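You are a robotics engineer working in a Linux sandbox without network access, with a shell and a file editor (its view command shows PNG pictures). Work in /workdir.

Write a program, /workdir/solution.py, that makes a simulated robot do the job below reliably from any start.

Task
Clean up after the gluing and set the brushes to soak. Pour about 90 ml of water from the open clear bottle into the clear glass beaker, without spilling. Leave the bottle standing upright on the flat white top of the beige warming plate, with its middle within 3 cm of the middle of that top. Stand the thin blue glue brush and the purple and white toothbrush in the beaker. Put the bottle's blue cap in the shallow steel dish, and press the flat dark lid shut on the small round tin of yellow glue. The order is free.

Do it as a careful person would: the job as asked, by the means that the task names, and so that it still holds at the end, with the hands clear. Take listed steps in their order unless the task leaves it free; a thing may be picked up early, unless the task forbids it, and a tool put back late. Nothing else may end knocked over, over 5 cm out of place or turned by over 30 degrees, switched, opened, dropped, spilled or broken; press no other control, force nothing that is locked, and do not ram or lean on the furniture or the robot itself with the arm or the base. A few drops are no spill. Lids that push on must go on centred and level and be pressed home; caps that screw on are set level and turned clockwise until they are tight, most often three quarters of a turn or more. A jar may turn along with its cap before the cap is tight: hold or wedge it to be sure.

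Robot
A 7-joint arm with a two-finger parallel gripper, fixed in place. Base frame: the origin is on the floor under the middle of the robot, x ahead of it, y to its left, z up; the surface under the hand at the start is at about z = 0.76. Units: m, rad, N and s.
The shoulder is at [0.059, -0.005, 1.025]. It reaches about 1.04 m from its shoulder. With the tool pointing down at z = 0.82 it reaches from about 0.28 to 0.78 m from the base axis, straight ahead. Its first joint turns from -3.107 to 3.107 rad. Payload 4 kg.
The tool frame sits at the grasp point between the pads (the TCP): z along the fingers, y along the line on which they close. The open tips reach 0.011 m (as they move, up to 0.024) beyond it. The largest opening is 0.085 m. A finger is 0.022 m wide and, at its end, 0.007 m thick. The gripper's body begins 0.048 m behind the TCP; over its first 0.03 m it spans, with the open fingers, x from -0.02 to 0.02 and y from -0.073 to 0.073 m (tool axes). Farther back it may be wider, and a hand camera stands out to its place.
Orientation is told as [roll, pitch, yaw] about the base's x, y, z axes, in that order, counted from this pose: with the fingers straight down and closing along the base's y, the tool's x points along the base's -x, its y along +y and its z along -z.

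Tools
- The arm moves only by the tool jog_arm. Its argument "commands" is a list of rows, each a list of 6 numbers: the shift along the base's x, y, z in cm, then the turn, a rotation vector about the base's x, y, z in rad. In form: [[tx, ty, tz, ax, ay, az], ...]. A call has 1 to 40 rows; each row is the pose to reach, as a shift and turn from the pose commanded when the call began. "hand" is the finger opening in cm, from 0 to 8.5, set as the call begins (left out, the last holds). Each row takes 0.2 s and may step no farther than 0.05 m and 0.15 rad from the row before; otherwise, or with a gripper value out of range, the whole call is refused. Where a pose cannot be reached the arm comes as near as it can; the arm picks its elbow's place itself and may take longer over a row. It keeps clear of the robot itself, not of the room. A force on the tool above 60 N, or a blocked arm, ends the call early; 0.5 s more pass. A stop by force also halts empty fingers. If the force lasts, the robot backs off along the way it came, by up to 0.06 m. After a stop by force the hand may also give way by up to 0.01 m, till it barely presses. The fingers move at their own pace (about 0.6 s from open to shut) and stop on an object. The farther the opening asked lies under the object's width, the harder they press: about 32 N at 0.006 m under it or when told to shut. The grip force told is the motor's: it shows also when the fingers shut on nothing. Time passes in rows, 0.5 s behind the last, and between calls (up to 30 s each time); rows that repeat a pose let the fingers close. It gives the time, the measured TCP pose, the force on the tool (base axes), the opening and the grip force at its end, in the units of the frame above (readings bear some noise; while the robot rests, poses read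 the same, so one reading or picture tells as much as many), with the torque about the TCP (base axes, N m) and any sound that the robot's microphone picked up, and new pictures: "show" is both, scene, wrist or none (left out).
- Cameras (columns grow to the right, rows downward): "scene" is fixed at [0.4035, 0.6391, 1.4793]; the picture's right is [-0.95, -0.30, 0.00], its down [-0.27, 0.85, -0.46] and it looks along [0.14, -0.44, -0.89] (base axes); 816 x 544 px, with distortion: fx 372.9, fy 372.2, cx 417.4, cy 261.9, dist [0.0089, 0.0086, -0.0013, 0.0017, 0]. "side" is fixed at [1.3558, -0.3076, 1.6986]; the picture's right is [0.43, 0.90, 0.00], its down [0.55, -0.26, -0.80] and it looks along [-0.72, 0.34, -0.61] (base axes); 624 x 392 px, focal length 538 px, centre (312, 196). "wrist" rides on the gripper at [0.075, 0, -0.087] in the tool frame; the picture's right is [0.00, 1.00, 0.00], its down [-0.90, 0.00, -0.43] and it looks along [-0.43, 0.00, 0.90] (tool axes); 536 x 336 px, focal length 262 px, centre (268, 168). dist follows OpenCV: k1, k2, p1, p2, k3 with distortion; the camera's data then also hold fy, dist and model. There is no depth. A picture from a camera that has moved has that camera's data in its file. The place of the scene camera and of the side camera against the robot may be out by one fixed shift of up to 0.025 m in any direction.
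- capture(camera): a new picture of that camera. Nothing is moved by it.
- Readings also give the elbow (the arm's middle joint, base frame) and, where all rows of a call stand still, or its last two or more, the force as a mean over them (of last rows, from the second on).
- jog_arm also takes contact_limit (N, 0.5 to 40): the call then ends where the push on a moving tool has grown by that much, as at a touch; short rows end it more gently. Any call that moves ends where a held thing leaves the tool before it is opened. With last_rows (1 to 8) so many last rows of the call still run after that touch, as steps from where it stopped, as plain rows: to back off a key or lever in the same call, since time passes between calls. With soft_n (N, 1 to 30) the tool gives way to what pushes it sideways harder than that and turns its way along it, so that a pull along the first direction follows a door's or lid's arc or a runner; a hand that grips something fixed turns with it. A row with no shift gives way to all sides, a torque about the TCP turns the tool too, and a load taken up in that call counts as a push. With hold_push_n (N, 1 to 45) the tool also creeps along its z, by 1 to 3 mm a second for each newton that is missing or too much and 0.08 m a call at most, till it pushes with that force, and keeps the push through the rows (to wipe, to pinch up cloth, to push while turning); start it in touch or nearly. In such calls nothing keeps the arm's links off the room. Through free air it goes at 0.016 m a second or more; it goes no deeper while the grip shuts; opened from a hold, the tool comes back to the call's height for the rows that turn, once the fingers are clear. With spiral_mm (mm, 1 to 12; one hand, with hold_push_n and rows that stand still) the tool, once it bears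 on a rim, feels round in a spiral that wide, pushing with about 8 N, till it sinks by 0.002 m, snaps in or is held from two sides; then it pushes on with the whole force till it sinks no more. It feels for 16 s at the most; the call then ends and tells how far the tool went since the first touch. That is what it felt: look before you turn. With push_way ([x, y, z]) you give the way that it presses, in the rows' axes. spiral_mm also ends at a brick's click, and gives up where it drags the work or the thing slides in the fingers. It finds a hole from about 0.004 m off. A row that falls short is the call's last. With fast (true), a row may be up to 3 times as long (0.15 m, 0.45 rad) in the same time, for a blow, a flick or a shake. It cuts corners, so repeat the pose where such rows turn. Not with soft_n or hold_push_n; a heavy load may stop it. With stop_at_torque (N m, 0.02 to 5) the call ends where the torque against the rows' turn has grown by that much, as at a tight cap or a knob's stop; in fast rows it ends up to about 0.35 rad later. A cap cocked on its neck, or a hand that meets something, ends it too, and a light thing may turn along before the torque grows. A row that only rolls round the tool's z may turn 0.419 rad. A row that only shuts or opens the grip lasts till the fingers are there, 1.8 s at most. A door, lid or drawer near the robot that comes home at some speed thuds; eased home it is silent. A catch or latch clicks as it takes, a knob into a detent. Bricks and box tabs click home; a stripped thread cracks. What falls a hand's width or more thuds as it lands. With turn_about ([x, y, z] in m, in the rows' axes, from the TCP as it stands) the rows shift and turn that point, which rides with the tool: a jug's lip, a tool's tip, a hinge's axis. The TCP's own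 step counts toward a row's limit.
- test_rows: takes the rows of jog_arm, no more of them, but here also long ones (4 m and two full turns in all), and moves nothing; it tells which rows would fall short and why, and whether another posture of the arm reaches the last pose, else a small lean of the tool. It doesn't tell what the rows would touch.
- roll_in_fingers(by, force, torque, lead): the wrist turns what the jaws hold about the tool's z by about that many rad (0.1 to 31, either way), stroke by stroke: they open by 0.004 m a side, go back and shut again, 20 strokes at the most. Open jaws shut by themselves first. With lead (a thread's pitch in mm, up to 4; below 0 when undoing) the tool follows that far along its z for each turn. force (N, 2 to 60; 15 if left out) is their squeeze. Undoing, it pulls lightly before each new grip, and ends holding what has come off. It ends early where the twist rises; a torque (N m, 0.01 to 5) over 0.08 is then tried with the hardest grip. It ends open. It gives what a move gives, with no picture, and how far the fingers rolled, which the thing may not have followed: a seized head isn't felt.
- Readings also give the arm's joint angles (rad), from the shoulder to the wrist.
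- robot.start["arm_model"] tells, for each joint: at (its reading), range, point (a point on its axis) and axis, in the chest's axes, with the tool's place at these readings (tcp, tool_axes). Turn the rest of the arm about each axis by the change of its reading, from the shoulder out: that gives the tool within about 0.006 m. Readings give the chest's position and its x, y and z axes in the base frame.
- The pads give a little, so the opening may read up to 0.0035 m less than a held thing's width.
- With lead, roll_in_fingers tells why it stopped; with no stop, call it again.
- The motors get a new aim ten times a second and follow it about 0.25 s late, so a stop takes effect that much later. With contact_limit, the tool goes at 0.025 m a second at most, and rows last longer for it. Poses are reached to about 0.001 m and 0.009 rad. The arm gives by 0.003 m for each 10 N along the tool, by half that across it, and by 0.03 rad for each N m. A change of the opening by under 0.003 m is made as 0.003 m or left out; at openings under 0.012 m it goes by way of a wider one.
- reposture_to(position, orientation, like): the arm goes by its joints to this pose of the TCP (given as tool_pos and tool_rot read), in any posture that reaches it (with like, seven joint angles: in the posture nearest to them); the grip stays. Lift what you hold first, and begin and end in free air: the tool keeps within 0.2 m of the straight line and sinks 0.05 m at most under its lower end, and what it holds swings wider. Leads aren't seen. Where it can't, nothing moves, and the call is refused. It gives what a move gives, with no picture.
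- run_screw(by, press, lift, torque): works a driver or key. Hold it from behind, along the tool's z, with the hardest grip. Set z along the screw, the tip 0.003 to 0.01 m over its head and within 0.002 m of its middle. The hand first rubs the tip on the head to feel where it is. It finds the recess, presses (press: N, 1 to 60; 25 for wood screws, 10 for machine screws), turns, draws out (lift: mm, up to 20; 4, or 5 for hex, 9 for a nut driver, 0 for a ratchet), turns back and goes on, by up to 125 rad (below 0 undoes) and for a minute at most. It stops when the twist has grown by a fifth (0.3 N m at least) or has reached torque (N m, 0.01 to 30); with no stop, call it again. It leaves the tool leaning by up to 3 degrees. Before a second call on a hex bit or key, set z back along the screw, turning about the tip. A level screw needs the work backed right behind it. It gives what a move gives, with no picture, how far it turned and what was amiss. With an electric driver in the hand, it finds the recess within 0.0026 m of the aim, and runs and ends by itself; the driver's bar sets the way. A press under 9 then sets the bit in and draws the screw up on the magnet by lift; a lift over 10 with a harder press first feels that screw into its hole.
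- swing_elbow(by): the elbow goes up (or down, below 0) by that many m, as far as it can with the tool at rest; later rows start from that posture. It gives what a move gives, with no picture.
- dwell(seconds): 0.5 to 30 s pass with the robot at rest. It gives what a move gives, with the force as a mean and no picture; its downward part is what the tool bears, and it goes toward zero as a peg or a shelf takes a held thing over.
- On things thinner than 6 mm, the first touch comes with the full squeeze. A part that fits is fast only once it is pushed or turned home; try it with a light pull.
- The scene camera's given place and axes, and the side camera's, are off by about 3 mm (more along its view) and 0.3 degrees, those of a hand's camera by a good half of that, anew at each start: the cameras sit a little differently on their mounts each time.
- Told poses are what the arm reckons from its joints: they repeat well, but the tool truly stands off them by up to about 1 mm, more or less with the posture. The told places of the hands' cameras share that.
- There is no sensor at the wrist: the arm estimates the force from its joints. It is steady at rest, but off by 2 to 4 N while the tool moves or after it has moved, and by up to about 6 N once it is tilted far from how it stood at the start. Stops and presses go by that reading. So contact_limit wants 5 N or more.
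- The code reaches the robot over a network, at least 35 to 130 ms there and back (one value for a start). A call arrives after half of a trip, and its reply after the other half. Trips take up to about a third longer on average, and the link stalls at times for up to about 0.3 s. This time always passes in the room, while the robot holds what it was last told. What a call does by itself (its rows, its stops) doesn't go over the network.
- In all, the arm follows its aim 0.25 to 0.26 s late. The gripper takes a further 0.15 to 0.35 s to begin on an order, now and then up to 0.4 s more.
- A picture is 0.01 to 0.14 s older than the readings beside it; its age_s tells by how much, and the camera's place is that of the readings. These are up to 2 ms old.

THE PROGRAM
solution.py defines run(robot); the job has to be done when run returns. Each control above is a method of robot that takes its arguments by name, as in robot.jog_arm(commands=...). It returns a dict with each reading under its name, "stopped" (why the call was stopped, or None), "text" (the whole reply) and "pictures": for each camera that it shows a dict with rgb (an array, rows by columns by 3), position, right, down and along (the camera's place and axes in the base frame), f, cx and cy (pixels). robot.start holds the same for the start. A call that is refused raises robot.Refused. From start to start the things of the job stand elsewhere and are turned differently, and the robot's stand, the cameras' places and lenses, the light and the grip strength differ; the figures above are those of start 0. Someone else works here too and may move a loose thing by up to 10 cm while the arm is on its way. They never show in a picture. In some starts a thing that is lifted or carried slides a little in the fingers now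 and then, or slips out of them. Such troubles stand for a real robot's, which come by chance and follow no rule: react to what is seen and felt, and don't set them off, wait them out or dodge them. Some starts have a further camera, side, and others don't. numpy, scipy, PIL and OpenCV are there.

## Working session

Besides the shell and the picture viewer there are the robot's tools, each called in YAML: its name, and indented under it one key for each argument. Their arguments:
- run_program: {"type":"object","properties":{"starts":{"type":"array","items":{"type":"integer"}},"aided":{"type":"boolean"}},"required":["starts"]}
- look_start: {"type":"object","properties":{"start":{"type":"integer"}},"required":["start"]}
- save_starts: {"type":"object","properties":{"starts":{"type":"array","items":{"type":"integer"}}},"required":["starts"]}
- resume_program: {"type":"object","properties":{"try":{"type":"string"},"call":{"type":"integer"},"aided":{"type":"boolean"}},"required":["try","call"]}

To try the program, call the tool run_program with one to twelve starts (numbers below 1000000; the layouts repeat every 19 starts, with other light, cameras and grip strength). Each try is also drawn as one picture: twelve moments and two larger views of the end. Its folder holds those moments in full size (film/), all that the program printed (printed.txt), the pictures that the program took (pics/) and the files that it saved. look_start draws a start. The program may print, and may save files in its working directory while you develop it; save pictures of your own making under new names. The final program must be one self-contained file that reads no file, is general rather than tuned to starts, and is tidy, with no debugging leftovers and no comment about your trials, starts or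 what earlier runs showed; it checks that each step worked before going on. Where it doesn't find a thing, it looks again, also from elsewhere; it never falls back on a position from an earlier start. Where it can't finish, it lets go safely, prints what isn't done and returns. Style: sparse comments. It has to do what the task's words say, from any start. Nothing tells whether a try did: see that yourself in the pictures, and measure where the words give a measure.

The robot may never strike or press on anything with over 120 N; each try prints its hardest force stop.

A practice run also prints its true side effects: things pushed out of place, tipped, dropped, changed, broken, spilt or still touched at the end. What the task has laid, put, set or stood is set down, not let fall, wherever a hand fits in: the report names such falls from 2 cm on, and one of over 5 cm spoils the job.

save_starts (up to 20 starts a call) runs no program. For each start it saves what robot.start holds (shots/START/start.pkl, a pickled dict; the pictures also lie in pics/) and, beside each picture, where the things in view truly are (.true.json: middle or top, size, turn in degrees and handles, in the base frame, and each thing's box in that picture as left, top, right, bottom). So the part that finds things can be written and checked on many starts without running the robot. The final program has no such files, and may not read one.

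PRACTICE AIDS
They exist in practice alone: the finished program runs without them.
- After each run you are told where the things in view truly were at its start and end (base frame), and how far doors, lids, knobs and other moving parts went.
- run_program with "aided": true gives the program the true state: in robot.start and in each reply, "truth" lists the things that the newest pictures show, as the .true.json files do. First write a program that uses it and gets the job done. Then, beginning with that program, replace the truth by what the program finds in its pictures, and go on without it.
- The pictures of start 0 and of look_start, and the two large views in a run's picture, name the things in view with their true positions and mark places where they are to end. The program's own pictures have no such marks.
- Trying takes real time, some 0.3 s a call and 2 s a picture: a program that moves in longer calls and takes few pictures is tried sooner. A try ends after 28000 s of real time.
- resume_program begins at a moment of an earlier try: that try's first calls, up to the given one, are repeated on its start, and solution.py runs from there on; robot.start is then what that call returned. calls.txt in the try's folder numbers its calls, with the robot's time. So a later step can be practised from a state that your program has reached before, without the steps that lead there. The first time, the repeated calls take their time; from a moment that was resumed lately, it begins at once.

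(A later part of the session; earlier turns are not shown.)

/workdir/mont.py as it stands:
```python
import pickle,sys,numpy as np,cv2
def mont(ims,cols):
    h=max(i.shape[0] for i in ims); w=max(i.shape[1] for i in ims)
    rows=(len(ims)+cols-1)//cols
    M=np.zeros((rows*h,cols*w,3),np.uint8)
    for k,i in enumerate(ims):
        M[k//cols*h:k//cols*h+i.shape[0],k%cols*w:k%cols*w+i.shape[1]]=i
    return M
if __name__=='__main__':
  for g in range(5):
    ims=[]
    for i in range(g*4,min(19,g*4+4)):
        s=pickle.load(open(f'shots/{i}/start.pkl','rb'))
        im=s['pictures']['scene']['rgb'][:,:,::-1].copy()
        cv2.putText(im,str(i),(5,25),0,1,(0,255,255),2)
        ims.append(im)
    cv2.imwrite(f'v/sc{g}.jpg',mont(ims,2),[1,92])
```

run_program:
  starts: [62009,62001,63000,63001,63002,63003,63004,63005,63006,63007,63008,63009]
  aided: true

```text
start 62009: the program ran to its end; ended at 592 s after 317 calls; force stops 0; side effects: none; picture: runs/022_start62009/film.png
truly, at the start (base frame, m): rinse bottle middle [0.225, 0.214, 0.828], turned -115.0 degrees; lab beaker middle [0.254, 0.345, 0.807], turned 69.0 degrees; warming plate top [0.497, -0.13, 0.834], turned -90.0 degrees; glue brush middle [0.546, 0.294, 0.766], turned -13.0 degrees; toothbrush middle [0.29, 0.44, 0.765], turned 0.0 degrees; cap middle [0.43, 0.42, 0.773], turned -90.0 degrees; screw dish middle [0.385, 0.3, 0.774], turned -90.0 degrees; tin of ultraviolet glue middle [0.659, 0.194, 0.77], turned 85.0 degrees; cell charger plug middle [0.218, 0.1, 0.865], turned 90.0 degrees; cell charger cord middle [0.303, 0.082, 0.775]; glue tin lid middle [0.45, 0.19, 0.764], turned -90.0 degrees; alcohol dish middle [0.56, 0.38, 0.844], slid to -0.0 (shut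 0.0, open 0.007)
truly, at the end (base frame, m): rinse bottle middle [0.498, -0.129, 0.902], turned 90.0 degrees; lab beaker middle [0.254, 0.345, 0.807], turned 69.0 degrees; warming plate top [0.497, -0.13, 0.834], turned -90.0 degrees; glue brush middle [0.245, 0.355, 0.827], turned -11.0 degrees; toothbrush middle [0.231, 0.344, 0.847], turned -8.0 degrees; cap middle [0.385, 0.3, 0.782], turned -90.0 degrees; screw dish middle [0.385, 0.3, 0.774], turned -90.0 degrees; tin of ultraviolet glue middle [0.658, 0.198, 0.77], turned 85.0 degrees; cell charger plug middle [0.218, 0.1, 0.865], turned 90.0 degrees; black wiping cloth middle [0.345, 0.552, 0.772], its own corners [[0.283, 0.58, 0.764], [0.294, 0.529, 0.782], [0.388, 0.519, 0.791], [0.41, 0.543, 0.76]], 36% lying open; cell charger cord middle [0.303, 0.082, 0.775]; alcohol dish middle [0.56, 0.38, 0.844], slid to -0.0 (shut 0.0, open 0.007)
truly, parts that move: alcohol dish slides from 0 (shut) to 7 (open) mm: -0 at the start, -0 to -0 on the way, -0 at the end; cell charger key slides from 0 (shut) to 2 (open) mm: -0 at the start, -0 to -0 on the way, -0 at the end; warming plate dial turns from -90 (shut) to 90 (open) degrees: -90 at the start, -90 to -90 on the way, -90 at the end; ultraviolet box lid turns from 0 (shut) to 100 (open) degrees: -0 at the start, -0 to -0 on the way, -0 at the end; warming plate key slides from 0 (shut) to 2 (open) mm: -0 at the start, -0 to -0 on the way, -0 at the end; screen cleaner spray trigger turns from 0 (shut) to 20 (open) degrees: -0 at the start, -0 to -0 on the way, -0 at the end; ultraviolet lamp box key slides from 0 (shut) to 2 (open) mm: -0 at the start, -0 to -0 on the way, -0 at the end
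The job is done.

start 62001: the program ran to its end; ended at 616 s after 310 calls; force stops 0; side effects: none; picture: runs/022_start62001/film.png
truly, at the start (base frame, m): rinse bottle middle [0.321, 0.047, 0.828], turned -15.0 degrees; lab beaker middle [0.27, 0.392, 0.807], turned -90.0 degrees; warming plate top [0.497, -0.08, 0.834], turned -90.0 degrees; glue brush middle [0.664, 0.204, 0.766], turned -52.0 degrees; toothbrush middle [0.299, 0.495, 0.765], turned 17.0 degrees; cap middle [0.43, 0.47, 0.773], turned -90.0 degrees; screw dish middle [0.329, 0.259, 0.774], turned -54.0 degrees; tin of ultraviolet glue middle [0.721, 0.338, 0.77], turned -163.0 degrees; warming plate middle [0.497, -0.08, 0.797], turned 90.0 degrees; warming plate plug middle [0.218, -0.05, 0.865], turned 90.0 degrees; warming plate dial middle [0.57, -0.058, 0.791], turned to -90.0 degrees (shut -90.0, open 90.0); cell charger middle [0.497, 0.12, 0.774], turned 90.0 degrees; cell charger key middle [0.548, 0.153, 0.786], slid to -0.0 (shut 0.0, open 0.002); cell charger plug middle [0.218, 0.15, 0.865], turned 90.0 degrees; warming plate cord middle [0.308, -0.069, 0.774]; cell charger cord middle [0.303, 0.132, 0.775]
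truly, at the end (base frame, m): rinse bottle middle [0.499, -0.077, 0.902], turned -90.0 degrees; lab beaker middle [0.27, 0.392, 0.807], turned -90.0 degrees; warming plate top [0.497, -0.08, 0.834], turned -90.0 degrees; glue brush middle [0.265, 0.396, 0.825], turned -22.0 degrees; toothbrush middle [0.246, 0.384, 0.848], turned -13.0 degrees; cap middle [0.33, 0.26, 0.782], turned -15.0 degrees; screw dish middle [0.329, 0.259, 0.774], turned -54.0 degrees; tin of ultraviolet glue middle [0.723, 0.334, 0.77], turned -165.0 degrees; cell charger plug middle [0.218, 0.15, 0.865], turned 90.0 degrees; cell charger cord middle [0.303, 0.132, 0.775]; black wiping cloth middle [0.345, 0.602, 0.772], its own corners [[0.283, 0.63, 0.764], [0.294, 0.579, 0.782], [0.388, 0.569, 0.791], [0.41, 0.593, 0.76]], 36% lying open; alcohol dish middle [0.56, 0.43, 0.844], slid to -0.0 (shut 0.0, open 0.007)
truly, parts that move: warming plate dial turns from -90 (shut) to 90 (open) degrees: -90 at the start, -90 to -90 on the way, -90 at the end; cell charger key slides from 0 (shut) to 2 (open) mm: -0 at the start, -0 to -0 on the way, -0 at the end; alcohol dish slides from 0 (shut) to 7 (open) mm: -0 at the start, -0 to -0 on the way, -0 at the end; ultraviolet box lid turns from 0 (shut) to 100 (open) degrees: -0 at the start, -0 to -0 on the way, -0 at the end; screen cleaner spray trigger turns from 0 (shut) to 20 (open) degrees: -0 at the start, -0 to -0 on the way, -0 at the end; warming plate key slides from 0 (shut) to 2 (open) mm: -0 at the start, -0 to -0 on the way, -0 at the end; ultraviolet lamp box key slides from 0 (shut) to 2 (open) mm: -0 at the start, -0 to -0 on the way, -0 at the end
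The job is done.

start 63000: the program ran to its end; ended at 826 s after 448 calls; force stops 0; side effects: none; picture: runs/022_start63000/film.png
truly, at the start (base frame, m): rinse bottle middle [0.333, 0.265, 0.828], turned 54.0 degrees; lab beaker middle [0.249, 0.466, 0.807], turned 63.0 degrees; warming plate top [0.497, -0.03, 0.834], turned -90.0 degrees; glue brush middle [0.498, 0.446, 0.766], turned -98.0 degrees; toothbrush middle [0.29, 0.54, 0.765], turned 0.0 degrees; cap middle [0.43, 0.52, 0.773], turned -90.0 degrees; screw dish middle [0.397, 0.411, 0.774], turned -4.0 degrees; tin of ultraviolet glue middle [0.747, 0.441, 0.77], turned -9.0 degrees; warming plate plug middle [0.218, 0.0, 0.865], turned 90.0 degrees; cell charger plug middle [0.218, 0.2, 0.865], turned 90.0 degrees; warming plate middle [0.497, -0.03, 0.797], turned 90.0 degrees; warming plate cord middle [0.308, -0.019, 0.774]; warming plate key middle [0.564, 0.048, 0.793], slid to -0.0 (shut 0.0, open 0.002); warming plate dial middle [0.57, -0.008, 0.791], turned to -90.0 degrees (shut -90.0, open 90.0); cell charger cord middle [0.303, 0.182, 0.775]; cell charger middle [0.497, 0.17, 0.774], turned 90.0 degrees
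truly, at the end (base frame, m): rinse bottle middle [0.499, -0.028, 0.902], turned -9.0 degrees; lab beaker middle [0.249, 0.466, 0.807], turned 63.0 degrees; warming plate top [0.497, -0.03, 0.834], turned -90.0 degrees; glue brush middle [0.26, 0.452, 0.83], turned 180.0 degrees; toothbrush middle [0.273, 0.464, 0.845], turned 171.0 degrees; cap middle [0.396, 0.411, 0.782], turned -134.0 degrees; screw dish middle [0.397, 0.411, 0.774], turned -4.0 degrees; tin of ultraviolet glue middle [0.752, 0.439, 0.77], turned -8.0 degrees; cell charger plug middle [0.218, 0.2, 0.865], turned 90.0 degrees; cell charger cord middle [0.303, 0.182, 0.775]; black wiping cloth middle [0.345, 0.652, 0.772], its own corners [[0.283, 0.68, 0.764], [0.294, 0.629, 0.782], [0.388, 0.619, 0.791], [0.41, 0.643, 0.76]], 36% lying open; alcohol dish middle [0.56, 0.48, 0.844], slid to -0.0 (shut 0.0, open 0.007)
truly, parts that move: warming plate key slides from 0 (shut) to 2 (open) mm: -0 at the start, -0 to -0 on the way, -0 at the end; warming plate dial turns from -90 (shut) to 90 (open) degrees: -90 at the start, -90 to -90 on the way, -90 at the end; cell charger key slides from 0 (shut) to 2 (open) mm: -0 at the start, -0 to -0 on the way, -0 at the end; alcohol dish slides from 0 (shut) to 7 (open) mm: -0 at the start, -0 to -0 on the way, -0 at the end; ultraviolet box lid turns from 0 (shut) to 100 (open) degrees: -0 at the start, -0 to -0 on the way, -0 at the end; ultraviolet lamp box key slides from 0 (shut) to 2 (open) mm: -0 at the start, -0 to -0 on the way, -0 at the end; screen cleaner spray trigger turns from 0 (shut) to 20 (open) degrees: -0 at the start, -0 to -0 on the way, -0 at the end
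The job is done.

start 63001: the program ran to its end; ended at 572 s after 303 calls; force stops 0; side effects: none; picture: runs/022_start63001/film.png
truly, at the start (base frame, m): rinse bottle middle [0.267, 0.22, 0.828], turned -4.0 degrees; lab beaker middle [0.223, 0.408, 0.807], turned -60.0 degrees; warming plate top [0.497, -0.08, 0.834], turned -90.0 degrees; glue brush middle [0.716, 0.301, 0.766], turned 149.0 degrees; toothbrush middle [0.29, 0.49, 0.765], turned 0.0 degrees; cap middle [0.43, 0.47, 0.773], turned -90.0 degrees; screw dish middle [0.417, 0.373, 0.774], turned -97.0 degrees; tin of ultraviolet glue middle [0.769, 0.401, 0.77], turned -52.0 degrees; cell charger plug middle [0.218, 0.15, 0.865], turned 90.0 degrees
truly, at the end (base frame, m): rinse bottle middle [0.496, -0.081, 0.902], turned 71.0 degrees; lab beaker middle [0.223, 0.408, 0.807], turned -60.0 degrees; warming plate top [0.497, -0.08, 0.834], turned -90.0 degrees; glue brush middle [0.217, 0.407, 0.824], turned 3.0 degrees; toothbrush middle [0.205, 0.394, 0.848], turned 5.0 degrees; cap middle [0.416, 0.373, 0.782], turned -165.0 degrees; screw dish middle [0.417, 0.373, 0.774], turned -97.0 degrees; tin of ultraviolet glue middle [0.773, 0.398, 0.77], turned -52.0 degrees; cell charger plug middle [0.218, 0.15, 0.865], turned 90.0 degrees; black wiping cloth middle [0.345, 0.603, 0.772], its own corners [[0.283, 0.63, 0.764], [0.294, 0.579, 0.782], [0.388, 0.569, 0.791], [0.41, 0.593, 0.76]], 36% lying open; cell charger cord middle [0.303, 0.132, 0.775]
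truly, parts that move: alcohol dish slides from 0 (shut) to 7 (open) mm: -0 at the start, -0 to -0 on the way, -0 at the end; cell charger key slides from 0 (shut) to 2 (open) mm: -0 at the start, -0 to -0 on the way, -0 at the end; warming plate key slides from 0 (shut) to 2 (open) mm: -0 at the start, -0 to -0 on the way, -0 at the end; warming plate dial turns from -90 (shut) to 90 (open) degrees: -90 at the start, -90 to -90 on the way, -90 at the end; ultraviolet box lid turns from 0 (shut) to 100 (open) degrees: -0 at the start, -0 to -0 on the way, -0 at the end; ultraviolet lamp box key slides from 0 (shut) to 2 (open) mm: -0 at the start, -0 to -0 on the way, -0 at the end; screen cleaner spray trigger turns from 0 (shut) to 20 (open) degrees: -0 at the start, -0 to -0 on the way, -0 at the end
The job is done.

start 63002: the program ran to its end; ended at 632 s after 314 calls; force stops 0; side effects: none; picture: runs/022_start63002/film.png
truly, at the start (base frame, m): rinse bottle middle [0.438, 0.184, 0.828], turned 114.0 degrees; lab beaker middle [0.318, 0.5, 0.807], turned -176.0 degrees; warming plate top [0.597, -0.13, 0.834], turned -90.0 degrees; glue brush middle [0.58, 0.321, 0.766], turned -84.0 degrees; toothbrush middle [0.39, 0.44, 0.765], turned 0.0 degrees; cap middle [0.53, 0.42, 0.773], turned -90.0 degrees; screw dish middle [0.486, 0.314, 0.774], turned 96.0 degrees; tin of ultraviolet glue middle [0.756, 0.129, 0.77], turned 133.0 degrees; cell charger plug middle [0.318, 0.1, 0.865], turned 90.0 degrees; cell charger cord middle [0.403, 0.081, 0.775]; glue tin lid middle [0.55, 0.19, 0.764], turned -90.0 degrees; alcohol dish middle [0.66, 0.38, 0.844], slid to -0.0 (shut 0.0, open 0.007); tool pot middle [0.655, 0.188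, 0.809], turned -90.0 degrees; warming plate plug middle [0.318, -0.1, 0.865], turned 90.0 degrees; alcohol dispenser middle [0.66, 0.38, 0.797], turned -90.0 degrees
truly, at the end (base frame, m): rinse bottle middle [0.597, -0.129, 0.902], turned 40.0 degrees; lab beaker middle [0.318, 0.5, 0.807], turned -176.0 degrees; warming plate top [0.597, -0.13, 0.834], turned -90.0 degrees; glue brush middle [0.325, 0.504, 0.824], turned 174.0 degrees; toothbrush middle [0.293, 0.505, 0.846], turned -21.0 degrees; cap middle [0.486, 0.315, 0.782], turned -75.0 degrees; screw dish middle [0.486, 0.314, 0.774], turned 96.0 degrees; tin of ultraviolet glue middle [0.756, 0.134, 0.77], turned 134.0 degrees; black wiping cloth middle [0.445, 0.552, 0.772], its own corners [[0.383, 0.58, 0.764], [0.394, 0.529, 0.782], [0.488, 0.519, 0.791], [0.51, 0.543, 0.76]], 36% lying open; cell charger plug middle [0.318, 0.1, 0.865], turned 90.0 degrees; teal screwdriver middle [0.449, 0.755, 0.768], turned 13.0 degrees
truly, parts that move: alcohol dish slides from 0 (shut) to 7 (open) mm: -0 at the start, -0 to -0 on the way, -0 at the end; cell charger key slides from 0 (shut) to 2 (open) mm: -0 at the start, -0 to -0 on the way, -0 at the end; warming plate key slides from 0 (shut) to 2 (open) mm: -0 at the start, -0 to -0 on the way, -0 at the end; warming plate dial turns from -90 (shut) to 90 (open) degrees: -90 at the start, -90 to -90 on the way, -90 at the end; ultraviolet box lid turns from 0 (shut) to 100 (open) degrees: -0 at the start, -0 to -0 on the way, -0 at the end; screen cleaner spray trigger turns from 0 (shut) to 20 (open) degrees: -0 at the start, -0 to -0 on the way, -0 at the end; ultraviolet lamp box key slides from 0 (shut) to 2 (open) mm: -0 at the start, -0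 to -0 on the way, -0 at the end
The job is done.

start 63003: the program ran to its end; ended at 781 s after 432 calls; force stops 0; side effects: none; picture: runs/022_start63003/film.png
truly, at the start (base frame, m): rinse bottle middle [0.295, -0.006, 0.828], turned 54.0 degrees; lab beaker middle [0.291, 0.249, 0.807], turned 52.0 degrees; warming plate top [0.547, -0.13, 0.834], turned -90.0 degrees; glue brush middle [0.735, 0.204, 0.766], turned -135.0 degrees; toothbrush middle [0.34, 0.44, 0.765], turned 0.0 degrees; cap middle [0.48, 0.42, 0.773], turned -90.0 degrees; screw dish middle [0.435, 0.3, 0.774], turned -90.0 degrees; tin of ultraviolet glue middle [0.699, 0.434, 0.77], turned -140.0 degrees; warming plate plug middle [0.268, -0.1, 0.865], turned 90.0 degrees; cell charger plug middle [0.268, 0.1, 0.865], turned 90.0 degrees; cell charger cord middle [0.353, 0.082, 0.775]; warming plate middle [0.547, -0.13, 0.797], turned 90.0 degrees; warming plate cord middle [0.358, -0.119, 0.774]; cell charger middle [0.547, 0.07, 0.774], turned 90.0 degrees; warming plate key middle [0.614, -0.052, 0.793], slid to -0.0 (shut 0.0, open 0.002); cell charger key middle [0.598, 0.103, 0.786], slid to -0.0 (shut 0.0, open 0.002)
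truly, at the end (base frame, m): rinse bottle middle [0.548, -0.131, 0.902], turned -104.0 degrees; lab beaker middle [0.291, 0.249, 0.807], turned 52.0 degrees; warming plate top [0.547, -0.13, 0.834], turned -90.0 degrees; glue brush middle [0.289, 0.272, 0.832], turned -35.0 degrees; toothbrush middle [0.276, 0.267, 0.845], turned -46.0 degrees; cap middle [0.434, 0.301, 0.782], turned -30.0 degrees; screw dish middle [0.435, 0.3, 0.774], turned -90.0 degrees; tin of ultraviolet glue middle [0.7, 0.432, 0.77], turned -139.0 degrees; cell charger plug middle [0.268, 0.1, 0.865], turned 90.0 degrees; cell charger cord middle [0.353, 0.082, 0.775]; black wiping cloth middle [0.395, 0.552, 0.772], its own corners [[0.333, 0.58, 0.764], [0.344, 0.529, 0.782], [0.438, 0.519, 0.791], [0.46, 0.543, 0.76]], 36% lying open; warming plate plug middle [0.268, -0.1, 0.865], turned 90.0 degrees; alcohol dish middle [0.61, 0.38, 0.844], slid to -0.0 (shut 0.0, open 0.007)
truly, parts that move: warming plate key slides from 0 (shut) to 2 (open) mm: -0 at the start, -0 to -0 on the way, -0 at the end; cell charger key slides from 0 (shut) to 2 (open) mm: -0 at the start, -0 to -0 on the way, -0 at the end; alcohol dish slides from 0 (shut) to 7 (open) mm: -0 at the start, -0 to -0 on the way, -0 at the end; warming plate dial turns from -90 (shut) to 90 (open) degrees: -90 at the start, -90 to -90 on the way, -90 at the end; ultraviolet box lid turns from 0 (shut) to 100 (open) degrees: -0 at the start, -0 to -0 on the way, -0 at the end; ultraviolet lamp box key slides from 0 (shut) to 2 (open) mm: -0 at the start, -0 to -0 on the way, -0 at the end; screen cleaner spray trigger turns from 0 (shut) to 20 (open) degrees: -0 at the start, -0 to -0 on the way, -0 at the end
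The job is done.

start 63004: the program ran to its end; ended at 517 s after 282 calls; force stops 0; side effects: none; picture: runs/022_start63004/film.png
truly, at the start (base frame, m): rinse bottle middle [0.366, 0.1, 0.828], turned -100.0 degrees; lab beaker middle [0.312, 0.324, 0.807], turned 52.0 degrees; warming plate top [0.547, -0.03, 0.834], turned -90.0 degrees; glue brush middle [0.318, 0.451, 0.766], turned 47.0 degrees; toothbrush middle [0.334, 0.576, 0.765], turned -9.0 degrees; cap middle [0.48, 0.52, 0.773], turned -90.0 degrees; screw dish middle [0.435, 0.4, 0.774], turned -90.0 degrees; tin of ultraviolet glue middle [0.768, 0.264, 0.77], turned -113.0 degrees; cell charger plug middle [0.268, 0.2, 0.865], turned 90.0 degrees; cell charger cord middle [0.353, 0.182, 0.775]; glue tin lid middle [0.5, 0.29, 0.764], turned -90.0 degrees; warming plate plug middle [0.268, 0.0, 0.865], turned 90.0 degrees; tool pot middle [0.605, 0.288, 0.809], turned -90.0 degrees; cell charger middle [0.547, 0.17, 0.774], turned 90.0 degrees; cell charger key middle [0.598, 0.203, 0.786], slid to -0.0 (shut 0.0, open 0.002); alcohol dish middle [0.61, 0.48, 0.844], slid to -0.0 (shut 0.0, open 0.007)
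truly, at the end (base frame, m): rinse bottle middle [0.547, -0.029, 0.902], turned -176.0 degrees; lab beaker middle [0.312, 0.324, 0.807], turned 52.0 degrees; warming plate top [0.547, -0.03, 0.834], turned -90.0 degrees; glue brush middle [0.309, 0.331, 0.824], turned -32.0 degrees; toothbrush middle [0.288, 0.328, 0.848], turned -31.0 degrees; cap middle [0.435, 0.401, 0.782], turned -180.0 degrees; screw dish middle [0.435, 0.4, 0.774], turned -90.0 degrees; tin of ultraviolet glue middle [0.77, 0.268, 0.77], turned -113.0 degrees; cell charger plug middle [0.268, 0.2, 0.865], turned 90.0 degrees; cell charger cord middle [0.353, 0.182, 0.775]; warming plate plug middle [0.268, 0.0, 0.865], turned 90.0 degrees
truly, parts that move: cell charger key slides from 0 (shut) to 2 (open) mm: -0 at the start, -0 to -0 on the way, -0 at the end; alcohol dish slides from 0 (shut) to 7 (open) mm: -0 at the start, -0 to -0 on the way, -0 at the end; warming plate dial turns from -90 (shut) to 90 (open) degrees: -90 at the start, -90 to -90 on the way, -90 at the end; ultraviolet box lid turns from 0 (shut) to 100 (open) degrees: -0 at the start, -0 to -0 on the way, -0 at the end; screen cleaner spray trigger turns from 0 (shut) to 20 (open) degrees: -0 at the start, -0 to -0 on the way, -0 at the end; warming plate key slides from 0 (shut) to 2 (open) mm: -0 at the start, -0 to -0 on the way, -0 at the end; ultraviolet lamp box key slides from 0 (shut) to 2 (open) mm: -0 at the start, -0 to -0 on the way, -0 at the end
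The job is done.

start 63005: the program ran to its end; ended at 559 s after 300 calls; force stops 0; side effects: none; picture: runs/022_start63005/film.png
truly, at the start (base frame, m): rinse bottle middle [0.506, 0.276, 0.828], turned -27.0 degrees; lab beaker middle [0.381, 0.263, 0.807], turned -7.0 degrees; warming plate top [0.647, -0.08, 0.834], turned -90.0 degrees; glue brush middle [0.627, 0.471, 0.766], turned 89.0 degrees; toothbrush middle [0.44, 0.49, 0.765], turned 0.0 degrees; cap middle [0.58, 0.47, 0.773], turned -90.0 degrees; screw dish middle [0.421, 0.395, 0.774], turned -166.0 degrees; tin of ultraviolet glue middle [0.86, 0.18, 0.77], turned 72.0 degrees; cell charger plug middle [0.368, 0.15, 0.865], turned 90.0 degrees
truly, at the end (base frame, m): rinse bottle middle [0.649, -0.078, 0.902], turned -128.0 degrees; lab beaker middle [0.381, 0.263, 0.807], turned -7.0 degrees; warming plate top [0.647, -0.08, 0.834], turned -90.0 degrees; glue brush middle [0.392, 0.248, 0.83], turned 119.0 degrees; toothbrush middle [0.367, 0.282, 0.847], turned -29.0 degrees; cap middle [0.422, 0.393, 0.782], turned 52.0 degrees; screw dish middle [0.421, 0.395, 0.774], turned -166.0 degrees; tin of ultraviolet glue middle [0.863, 0.176, 0.77], turned 73.0 degrees; cell charger plug middle [0.368, 0.15, 0.865], turned 90.0 degrees; cell charger cord middle [0.453, 0.131, 0.775]; warming plate plug middle [0.368, -0.05, 0.865], turned 90.0 degrees
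truly, parts that move: cell charger key slides from 0 (shut) to 2 (open) mm: -0 at the start, -0 to -0 on the way, -0 at the end; ultraviolet box lid turns from 0 (shut) to 100 (open) degrees: -0 at the start, -0 to -0 on the way, -0 at the end; warming plate dial turns from -90 (shut) to 90 (open) degrees: -90 at the start, -90 to -90 on the way, -90 at the end; alcohol dish slides from 0 (shut) to 7 (open) mm: -0 at the start, -0 to -0 on the way, -0 at the end; warming plate key slides from 0 (shut) to 2 (open) mm: -0 at the start, -0 to -0 on the way, -0 at the end; screen cleaner spray trigger turns from 0 (shut) to 20 (open) degrees: -0 at the start, -0 to -0 on the way, -0 at the end; ultraviolet lamp box key slides from 0 (shut) to 2 (open) mm: -0 at the start, -0 to -0 on the way, -0 at the end
The job is done.

start 63006: the program ran to its end; ended at 598 s after 325 calls; force stops 0; side effects: none; picture: runs/022_start63006/film.png
truly, at the start (base frame, m): rinse bottle middle [0.311, 0.159, 0.828], turned 124.0 degrees; lab beaker middle [0.248, 0.3, 0.807], turned 59.0 degrees; warming plate top [0.497, -0.13, 0.834], turned -90.0 degrees; glue brush middle [0.557, 0.433, 0.766], turned 175.0 degrees; toothbrush middle [0.28, 0.426, 0.765], turned -157.0 degrees; cap middle [0.43, 0.42, 0.773], turned -90.0 degrees; screw dish middle [0.385, 0.3, 0.774], turned -90.0 degrees; tin of ultraviolet glue middle [0.725, 0.34, 0.77], turned -3.0 degrees; black wiping cloth middle [0.345, 0.552, 0.772], its own corners [[0.283, 0.58, 0.764], [0.294, 0.529, 0.782], [0.388, 0.519, 0.791], [0.41, 0.543, 0.76]], 36% lying open; cell charger plug middle [0.218, 0.1, 0.865], turned 90.0 degrees; alcohol dish middle [0.56, 0.38, 0.844], slid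 to -0.0 (shut 0.0, open 0.007); glue tin lid middle [0.45, 0.19, 0.764], turned -90.0 degrees; alcohol dispenser middle [0.56, 0.38, 0.797], turned -90.0 degrees; cell charger cord middle [0.303, 0.082, 0.775]
truly, at the end (base frame, m): rinse bottle middle [0.497, -0.13, 0.902], turned 31.0 degrees; lab beaker middle [0.248, 0.3, 0.807], turned 59.0 degrees; warming plate top [0.497, -0.13, 0.834], turned -90.0 degrees; glue brush middle [0.241, 0.302, 0.825], turned -35.0 degrees; toothbrush middle [0.235, 0.323, 0.847], turned -35.0 degrees; cap middle [0.385, 0.3, 0.782], turned -134.0 degrees; screw dish middle [0.385, 0.3, 0.774], turned -90.0 degrees; tin of ultraviolet glue middle [0.726, 0.336, 0.77], turned -2.0 degrees; cell charger plug middle [0.218, 0.1, 0.865], turned 90.0 degrees; cell charger cord middle [0.303, 0.082, 0.775]; warming plate plug middle [0.218, -0.1, 0.865], turned 90.0 degrees
truly, parts that move: alcohol dish slides from 0 (shut) to 7 (open) mm: -0 at the start, -0 to -0 on the way, -0 at the end; cell charger key slides from 0 (shut) to 2 (open) mm: -0 at the start, -0 to -0 on the way, -0 at the end; warming plate dial turns from -90 (shut) to 90 (open) degrees: -90 at the start, -90 to -90 on the way, -90 at the end; ultraviolet box lid turns from 0 (shut) to 100 (open) degrees: -0 at the start, -0 to -0 on the way, -0 at the end; screen cleaner spray trigger turns from 0 (shut) to 20 (open) degrees: -0 at the start, -0 to -0 on the way, -0 at the end; warming plate key slides from 0 (shut) to 2 (open) mm: -0 at the start, -0 to -0 on the way, -0 at the end; ultraviolet lamp box key slides from 0 (shut) to 2 (open) mm: -0 at the start, -0 to -0 on the way, -0 at the end
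The job is done.

start 63007: the program ran to its end; ended at 534 s after 282 calls; force stops 0; side effects: none; picture: runs/022_start63007/film.png
truly, at the start (base frame, m): rinse bottle middle [0.4, 0.162, 0.828], turned -140.0 degrees; lab beaker middle [0.269, 0.289, 0.807], turned 74.0 degrees; warming plate top [0.547, -0.13, 0.834], turned -90.0 degrees; glue brush middle [0.543, 0.388, 0.766], turned -85.0 degrees; toothbrush middle [0.34, 0.44, 0.765], turned 0.0 degrees; cap middle [0.48, 0.42, 0.773], turned -90.0 degrees; screw dish middle [0.444, 0.306, 0.774], turned 50.0 degrees; tin of ultraviolet glue middle [0.716, 0.095, 0.77], turned 63.0 degrees; cell charger plug middle [0.268, 0.1, 0.865], turned 90.0 degrees; black wiping cloth middle [0.395, 0.552, 0.772], its own corners [[0.333, 0.58, 0.764], [0.344, 0.529, 0.782], [0.438, 0.519, 0.791], [0.46, 0.543, 0.76]], 36% lying open
truly, at the end (base frame, m): rinse bottle middle [0.548, -0.13, 0.902], turned -44.0 degrees; lab beaker middle [0.269, 0.289, 0.807], turned 74.0 degrees; warming plate top [0.547, -0.13, 0.834], turned -90.0 degrees; glue brush middle [0.262, 0.29, 0.825], turned -15.0 degrees; toothbrush middle [0.293, 0.291, 0.847], turned 160.0 degrees; cap middle [0.444, 0.305, 0.782], turned -84.0 degrees; screw dish middle [0.444, 0.306, 0.774], turned 50.0 degrees; tin of ultraviolet glue middle [0.721, 0.097, 0.77], turned 64.0 degrees; cell charger plug middle [0.268, 0.1, 0.865], turned 90.0 degrees; cell charger cord middle [0.353, 0.082, 0.775]; black wiping cloth middle [0.395, 0.552, 0.772], its own corners [[0.333, 0.58, 0.764], [0.344, 0.529, 0.782], [0.438, 0.519, 0.791], [0.46, 0.543, 0.76]], 36% lying open
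truly, parts that move: alcohol dish slides from 0 (shut) to 7 (open) mm: -0 at the start, -0 to -0 on the way, -0 at the end; cell charger key slides from 0 (shut) to 2 (open) mm: -0 at the start, -0 to -0 on the way, -0 at the end; warming plate dial turns from -90 (shut) to 90 (open) degrees: -90 at the start, -90 to -90 on the way, -90 at the end; ultraviolet box lid turns from 0 (shut) to 100 (open) degrees: -0 at the start, -0 to -0 on the way, -0 at the end; warming plate key slides from 0 (shut) to 2 (open) mm: -0 at the start, -0 to -0 on the way, -0 at the end; screen cleaner spray trigger turns from 0 (shut) to 20 (open) degrees: -0 at the start, -0 to -0 on the way, -0 at the end; ultraviolet lamp box key slides from 0 (shut) to 2 (open) mm: -0 at the start, -0 to -0 on the way, -0 at the end
The job is done.

start 63008: the program ran to its end; ended at 632 s after 306 calls; force stops 0; side effects: none; picture: runs/022_start63008/film.png
truly, at the start (base frame, m): rinse bottle middle [0.321, 0.047, 0.828], turned -15.0 degrees; lab beaker middle [0.27, 0.392, 0.807], turned -90.0 degrees; warming plate top [0.497, -0.08, 0.834], turned -90.0 degrees; glue brush middle [0.664, 0.204, 0.766], turned -52.0 degrees; toothbrush middle [0.299, 0.495, 0.765], turned 17.0 degrees; cap middle [0.43, 0.47, 0.773], turned -90.0 degrees; screw dish middle [0.329, 0.259, 0.774], turned -54.0 degrees; tin of ultraviolet glue middle [0.721, 0.338, 0.77], turned -163.0 degrees; warming plate plug middle [0.218, -0.05, 0.865], turned 90.0 degrees; cell charger plug middle [0.218, 0.15, 0.865], turned 90.0 degrees; warming plate middle [0.497, -0.08, 0.797], turned 90.0 degrees; cell charger cord middle [0.303, 0.132, 0.775]; warming plate cord middle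 [0.308, -0.069, 0.774]; cell charger middle [0.497, 0.12, 0.774], turned 90.0 degrees; cell charger key middle [0.548, 0.153, 0.786], slid to -0.0 (shut 0.0, open 0.002); warming plate dial middle [0.57, -0.058, 0.791], turned to -90.0 degrees (shut -90.0, open 90.0)
truly, at the end (base frame, m): rinse bottle middle [0.498, -0.08, 0.902], turned -90.0 degrees; lab beaker middle [0.27, 0.392, 0.807], turned -90.0 degrees; warming plate top [0.497, -0.08, 0.834], turned -90.0 degrees; glue brush middle [0.265, 0.396, 0.825], turned -16.0 degrees; toothbrush middle [0.245, 0.385, 0.848], turned -13.0 degrees; cap middle [0.33, 0.259, 0.782], turned 0.0 degrees; screw dish middle [0.329, 0.259, 0.774], turned -54.0 degrees; tin of ultraviolet glue middle [0.722, 0.335, 0.77], turned -165.0 degrees; cell charger plug middle [0.218, 0.15, 0.865], turned 90.0 degrees; cell charger cord middle [0.303, 0.132, 0.775]; black wiping cloth middle [0.345, 0.602, 0.772], its own corners [[0.283, 0.63, 0.764], [0.294, 0.579, 0.782], [0.388, 0.569, 0.791], [0.41, 0.593, 0.76]], 36% lying open; alcohol dish middle [0.56, 0.43, 0.844], slid to -0.0 (shut 0.0, open 0.007)
truly, parts that move: cell charger key slides from 0 (shut) to 2 (open) mm: -0 at the start, -0 to -0 on the way, -0 at the end; warming plate dial turns from -90 (shut) to 90 (open) degrees: -90 at the start, -90 to -90 on the way, -90 at the end; alcohol dish slides from 0 (shut) to 7 (open) mm: -0 at the start, -0 to -0 on the way, -0 at the end; ultraviolet box lid turns from 0 (shut) to 100 (open) degrees: -0 at the start, -0 to -0 on the way, -0 at the end; screen cleaner spray trigger turns from 0 (shut) to 20 (open) degrees: -0 at the start, -0 to -0 on the way, -0 at the end; warming plate key slides from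 0 (shut) to 2 (open) mm: -0 at the start, -0 to -0 on the way, -0 at the end; ultraviolet lamp box key slides from 0 (shut) to 2 (open) mm: -0 at the start, -0 to -0 on the way, -0 at the end
The job is done.

start 63009: the program ran to its end; ended at 712 s after 372 calls; force stops 0; side effects: none; picture: runs/022_start63009/film.png
truly, at the start (base frame, m): rinse bottle middle [0.264, 0.294, 0.828], turned 59.0 degrees; lab beaker middle [0.253, 0.394, 0.807], turned 179.0 degrees; warming plate top [0.497, -0.03, 0.834], turned -90.0 degrees; glue brush middle [0.475, 0.57, 0.766], turned -88.0 degrees; toothbrush middle [0.269, 0.552, 0.765], turned -144.0 degrees; cap middle [0.43, 0.52, 0.773], turned -90.0 degrees; screw dish middle [0.385, 0.4, 0.774], turned -90.0 degrees; tin of ultraviolet glue middle [0.643, 0.516, 0.77], turned -144.0 degrees; warming plate plug middle [0.218, 0.0, 0.865], turned 90.0 degrees; cell charger plug middle [0.218, 0.2, 0.865], turned 90.0 degrees; warming plate middle [0.497, -0.03, 0.797], turned 90.0 degrees; warming plate cord middle [0.308, -0.019, 0.774]; cell charger cord middle [0.303, 0.182, 0.775]; warming plate key middle [0.564, 0.048, 0.793], slid to -0.0 (shut 0.0, open 0.002); cell charger middle [0.497, 0.17, 0.774], turned 90.0 degrees; warming plate dial middle [0.57, -0.008, 0.791], turned to -90.0 degrees (shut -90.0, open 90.0)
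truly, at the end (base frame, m): rinse bottle middle [0.496, -0.033, 0.902], turned 165.0 degrees; lab beaker middle [0.253, 0.394, 0.807], turned 179.0 degrees; warming plate top [0.497, -0.03, 0.834], turned -90.0 degrees; glue brush middle [0.245, 0.397, 0.825], turned -5.0 degrees; toothbrush middle [0.227, 0.385, 0.848], turned -5.0 degrees; cap middle [0.385, 0.4, 0.785], turned -58.0 degrees; screw dish middle [0.385, 0.4, 0.774], turned -90.0 degrees; tin of ultraviolet glue middle [0.649, 0.514, 0.77], turned -142.0 degrees; cell charger plug middle [0.218, 0.2, 0.865], turned 90.0 degrees; cell charger cord middle [0.303, 0.182, 0.775]; warming plate plug middle [0.218, 0.0, 0.865], turned 90.0 degrees
truly, parts that move: warming plate key slides from 0 (shut) to 2 (open) mm: -0 at the start, -0 to -0 on the way, -0 at the end; warming plate dial turns from -90 (shut) to 90 (open) degrees: -90 at the start, -90 to -90 on the way, -90 at the end; cell charger key slides from 0 (shut) to 2 (open) mm: -0 at the start, -0 to -0 on the way, -0 at the end; alcohol dish slides from 0 (shut) to 7 (open) mm: -0 at the start, -0 to -0 on the way, -0 at the end; ultraviolet box lid turns from 0 (shut) to 100 (open) degrees: -0 at the start, -0 to -0 on the way, -0 at the end; ultraviolet lamp box key slides from 0 (shut) to 2 (open) mm: -0 at the start, -0 to -0 on the way, -0 at the end; screen cleaner spray trigger turns from 0 (shut) to 20 (open) degrees: -0 at the start, -0 to -0 on the way, -0 at the end
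The job is done.
```

```bash
cd /workdir; python3 sm.py 022 | cut -c1-170; python3 t63.py 022 >/dev/null; python3 t76.py 022
```

```text
62001 L4 G 40.0 83.0 87.0 | stir 2.2 [33.3] | F 0.96 | lid 1 snap  | grip 36.4 ['[0.1 3.  5.1]']
     FAKE:  glue brush [ 0.081 -0.057] -0.05
     FAKE:  bottle [ 0.043 -0.004] 0.0
     FAKE:  cap [ 0.02  -0.041] 0.0
       detect 20 bottle 1 True [0.3198 0.0496] moved 45 err [-1.2  2.6]
       refit 54 True [-5.3 -0.5 -1.6] [ 0.     0.068 -0.   ]
       refit 57 True [-10.4  -0.1   0.4] [ 0.     0.074 -0.   ]
       detect 62 cap 1 True [0.4311 0.4712] moved 47 err [1.1 1.2]
       detect 71 glue brush 1 True [0.6642 0.2054] moved 101 err [0.2 1.4]
     stand the glue brush in the beaker: the arm finds no free way
62009 L12 G 58.5 86.5 | stir 2.5 [35.3] | F 0.85 | lid 1 snap  | grip 33.5 ['[-0.9 -0.1  1.5]']
     FAKE:  beaker [-0.092 -0.027] 0.0
     FAKE:  bottle [ 0.056 -0.014] 0.0
     FAKE:  dish [-0.066 -0.001] 0.0
       detect 20 bottle 1 True [0.2256 0.2133] moved 57 err [ 0.6 -0.7]
       detect 24 beaker 1 True [0.1383 0.3516] moved 40 err [-115.7    6.6]
       detect 25 beaker 1 False False moved False err False
     pour the water: the bottle has to be set down for a look round
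       detect 32 beaker 6 True [0.2547 0.3472] moved 116 err [0.7 2.2]
       refit 66 True [-4.3 -0.4 -1. ] [-0.     0.052 -0.   ]
       detect 73 dish 1 True [0.384  0.3003] moved 65 err [-1.   0.3]
63000 L15 G 51.0 94.0 | stir 5.9 [71.4] | F 0.0 | lid 1 snap  | grip 22.2 ['[ 0.7  0.3 -1. ]']
     FAKE:  dish [-0.028  0.022] 0.0
     FAKE:  bottle [-0.036 -0.074] 0.0
     FAKE:  toothbrush [-0.056  0.042] 0.01
       detect 20 bottle 1 True [0.3336 0.2648] moved 83 err [ 0.6 -0.2]
       detect 63 dish 1 True [0.3973 0.4108] moved 35 err [ 0.3 -0.2]
       jog 367.5 at [0.6717, 0.4437, 0.893] load z 0.8705 0.0 2.9 stopped in row 17: the held thing left the tool; the command : thud
     shut the tin: the arm was stopped on its way
       detect 69 lid 2 False False moved False err False
       detect 75 lid 6 True [0.6536 0.4329] moved 22 err None
     stand the glue brush in the beaker: the hand met something on its way to the glue brush
     stand the glue brush in the beaker: the hand met something on its way to the glue brush
     stand the glue brush in the beaker: the hand met something on its way to the glue brush
       detect 108 toothbrush 1 True [0.2946 0.5401] moved 68 err [4.6 0.1]
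63001 L16 G 50.5 87.5 | stir 3.0 [22.6] | F 0.83 | lid 1 snap  | grip 29.2 ['[ 1.  -0.5  0.1]']
     FAKE:  lid [-0.045  0.025] 0.0
     FAKE:  toothbrush [-0.049  0.07 ] -0.38
     FAKE:  beaker [-0.024  0.052] 0.0
       detect 23 beaker 1 True [0.2249 0.4048] moved 59 err [ 1.9 -3.2]
       detect 64 lid 1 True [0.45   0.2391] moved 53 err [ 0.  -0.9]
       detect 74 toothbrush 1 True [0.2936 0.4898] moved 84 err [ 3.6 -0.2]
       refused [0.25 0.31 1.07] [ 0.14  0.4  -0.83  1.51 -0.12  1.51  1.94] t: 515.5 | force: [0.5, 1.3, -1.1] | wrist_torque: [-0.18, 0.01, -0.23] | finge
       refused [0.28 0.32 1.07] [ 0.34  0.49 -0.67  1.34 -0.07  1.66  2.16] t: 515.5 | force: [0.5, 1.3, -1.1] | wrist_torque: [-0.18, 0.01, -0.23] | finge
       refused [0.28 0.32 1.07] [ 0.34  0.49 -0.67  1.34 -0.07  1.66  2.16] t: 515.5 | force: [0.5, 1.3, -1.1] | wrist_torque: [-0.18, 0.01, -0.23] | finge
63002 L17 G 61.5 86.0 | stir 3.3 [75.5] | F 0.93 | lid 1 snap  | grip 27.5 ['[ 1.1 -0.7 -0.3]']
     FAKE:  bottle [-0.037  0.026] 0.0
     FAKE:  toothbrush [0.036 0.007] 0.06
     FAKE:  lid [-0.067  0.017] 0.0
       detect 20 bottle 1 True [0.4347 0.1821] moved 43 err [-3.3 -1.9]
       detect 62 lid 1 True [0.5503 0.1887] moved 70 err [ 0.3 -1.3]
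       detect 72 toothbrush 1 True [0.3928 0.4396] moved 38 err [ 2.8 -0.4]
63003 L18 G 48.0 85.0 85.0 89.5 | stir 4.3 [40.5] | F 0.0 | lid 1 snap  | grip 31.8 ['[-0.3 -0.2 -1.9]']
     FAKE:  beaker [ 0.02  -0.029] 0.0
     FAKE:  lid [-0.052 -0.003] 0.0
     FAKE:  toothbrush [-0.074 -0.026] -0.16
       detect 23 beaker 1 True [0.2924 0.2507] moved 36 err [1.4 1.7]
       refit 57 True [-5.6 -0.3 -2.8] [ 0.     0.057 -0.   ]
       detect 66 lid 1 True [0.5003 0.1901] moved 52 err [0.3 0.1]
       detect 72 glue brush 1 True [0.3765 0.459 ] moved 17 err [-1.5 -0. ]
     stand the glue brush in the beaker: the hand met something on its way to the glue brush
     stand the glue brush in the beaker: the hand met something on its way to the glue brush
     stand the glue brush in the beaker: the hand met something on its way to the glue brush
       detect 100 toothbrush 1 True [0.346  0.4403] moved 81 err [5.  0.3]
63004 L0 G 61.0 89.5 | stir 4.4 [69.0] | F 0.98 | lid 2 snap  | grip 24.7 ['[ 1.2  1.3 -1.3]']
     FAKE:  dish [0.062 0.03 ] 0.0
     FAKE:  toothbrush [-0.048  0.003] -0.1
     FAKE:  tin [-0.052  0.071] 0.0
       detect 60 dish 1 True [0.4351 0.3991] moved 69 err [ 0.1 -0.9]
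       detect 65 tin 1 True [0.7671 0.2645] moved 89 err [-0.9  0.5]
       detect 73 toothbrush 1 True [0.338  0.5752] moved 50 err [ 4.  -0.8]
63005 L1 G 48.5 68.0 92.5 | stir 2.6 [67.8] | F 0.9 | lid 1 snap  | grip 32.5 ['[ 0.7 -0.5  5.5]']
     FAKE:  bottle [-0.027  0.037] 0.0
     FAKE:  cap [-0.01  -0.069] 0.0
     FAKE:  lid [-0.01   0.066] 0.0
       detect 20 bottle 1 True [0.5061 0.2753] moved 47 err [ 0.1 -0.7]
       refit 52 True [-3.9 -0.3 -0.9] [-0.     0.007  0.   ]
       refit 56 True [-5.5  0.1 -2.9] [ 0.     0.053 -0.   ]
       refit 57 True [-5.3 -0.1 -2. ] [ 0.     0.033 -0.   ]
       detect 62 cap 1 True [0.5807 0.4697] moved 71 err [ 0.7 -0.3]
       detect 67 lid 1 True [0.5995 0.2418] moved 66 err [-0.5  1.8]
63006 L2 G 57.5 85.0 89.0 | stir 4.4 [101.9] | F 0.95 | lid 2 snap  | grip 25.3 ['[1.2 0.4 3.8]']
     FAKE:  tin [ 0.036 -0.045] 0.0
     FAKE:  cap [ 0.058 -0.058] 0.0
     FAKE:  dish [-0.009  0.073] 0.0
       detect 59 cap 1 False False moved False err False
       detect 65 cap 6 True [0.4304 0.4196] moved 82 err [ 0.4 -0.4]
       detect 67 dish 1 True [0.3846 0.2999] moved 74 err [-0.4 -0.1]
       jog 357.8 at [0.4494, 0.1905, 0.8427] load z 0.82 0.05 2.1 stopped in row 6: the held thing left the tool; the commande 
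     shut the tin: the arm was stopped on its way
       detect 73 lid 2 False False moved False err False
       detect 81 tin 1 True [0.7247 0.3398] moved 58 err [-0.3 -0.2]
63007 L3 G 58.0 86.5 | stir 4.0 [61.2] | F 0.87 | lid 1 snap  | grip 30.7 ['[-0.4  3.7  0.7]']
     FAKE:  dish [-0.053 -0.046] 0.0
     FAKE:  beaker [-0.052 -0.06 ] 0.0
     FAKE:  cap [-0.051 -0.062] 0.0
       detect 23 beaker 1 True [0.2665 0.2891] moved 77 err [-2.5  0.1]
       refit 55 True [-4.9  0.3 -2. ] [-0.     0.044 -0.   ]
       detect 60 cap 1 True [0.4799 0.4188] moved 79 err [-0.1 -1.2]
       detect 62 dish 1 True [0.4449 0.3057] moved 70 err [ 0.9 -0.3]
63008 L4 G 46.5 83.0 87.0 | stir 2.3 [65.3] | F 0.96 | lid 1 snap  | grip 35.8 ['[ 0.3  0.1 -1.9]']
     FAKE:  bottle [ 0.004 -0.032] 0.0
     FAKE:  glue brush [-0.048  0.079] 0.19
     FAKE:  cap [-0.082 -0.052] 0.0
       detect 20 bottle 1 True [0.3209 0.0467] moved 33 err [-0.1 -0.3]
       detect 60 cap 1 True [0.4299 0.4699] moved 97 err [-0.1 -0.1]
       detect 69 glue brush 1 True [0.6615 0.2084] moved 86 err [-2.5  4.4]
     stand the glue brush in the beaker: the arm finds no free way
63009 L5 G 56.5 86.5 | stir 8.4 [35.3] | F 0.97 | lid 1 snap  | grip 42.4 ['[ 0.7 -0.1 -3.1]']
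     FAKE:  lid [0.01  0.047] 0.0
     FAKE:  beaker [-0.057 -0.013] 0.0
     FAKE:  cap [-0.092  0.011] 0.0
       detect 23 beaker 1 True [0.2501 0.3941] moved 58 err [-2.9  0.1]
       refit 25 True [-6.  -0.3 -3. ] [-0.     0.111  0.   ]
       refit 53 True [-3.5  0.2 -1.6] [-0.     0.048  0.   ]
       refit 55 True [-7.4 -0.2  1. ] [-0.     0.025  0.   ]
       detect 60 cap 1 False False moved False err False
       detect 66 cap 6 True [0.4293 0.5181] moved 93 err [-0.7 -1.9]
       jog 297.2 at [0.4286, 0.518, 0.8517] load z 0.8199 0.0348 0.0 stopped in row 6: the held thing left the tool; the commande 
     put the cap in the dish: the arm was stopped on its way
       detect 69 cap 2 False False moved False err False
       detect 75 cap 6 True [0.4298 0.5282] moved 10 err [-0.2 -3.8]
       jog 343.1 at [0.4301, 0.5117, 0.8516] load z 0.8202 0.036 0.0 stopped in row 4: the held thing left the tool; the commande 
     put the cap in the dish: the arm was stopped on its way
       detect 78 cap 2 False False moved False err False
       detect 84 cap 6 True [0.5327 0.4221] moved 136 err [-2.3 -1.9]
       detect 89 lid 1 True [0.4494 0.2899] moved 47 err [-0.6 -0.1]
022_start62001 gauge [40.0, 83.0, 87.0] now [40.0, 83.0, 87.0] true 94.5 [92.0, 94.5, 95.5, 94.5]
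022_start62009 gauge [58.5, 86.5] now [58.5, 86.5] true 85.0 [86.0, 85.0, 84.5, 85.0]
022_start63000 gauge [51.0, 94.0] now [51.0, 94.0] true 100.2 [99.0, 101.5, 99.0, 103.0]
022_start63001 gauge [50.5, 87.5] now [50.5, 87.5] true 85.0 [83.5, 85.5, 84.5, 90.5]
022_start63002 gauge [61.5, 86.0] now [61.5, 86.0] true 83.8 [85.0, 87.0, 80.0, 82.5]
022_start63003 gauge [48.0, 85.0, 85.0, 89.5] now [48.0, 85.0, 85.0, 89.5] true 90.5 [86.0, 93.0, 88.5, 92.5]
022_start63004 gauge [61.0, 89.5] now [61.0, 89.5] true 84.8 [83.5, 86.0, 82.0, 87.0]
022_start63005 gauge [48.5, 68.0, 92.5] now [48.5, 68.0, 92.5] true 87.5 [88.5, 92.0, 83.5, 86.5]
022_start63006 gauge [57.5, 85.0, 89.0] now [57.5, 85.0, 89.0] true 90.5 [90.5, 92.0, 90.5, 85.5]
022_start63007 gauge [58.0, 86.5] now [58.0, 86.5] true 84.2 [85.0, 86.0, 78.0, 83.5]
022_start63008 gauge [46.5, 83.0, 87.0] now [46.5, 83.0, 87.0] true 93.2 [103.5, 92.0, 91.0, 94.5]
022_start63009 gauge [56.5, 86.5] now [56.5, 86.5] true 89.5 [87.0, 91.0, 91.0, 88.0]
```

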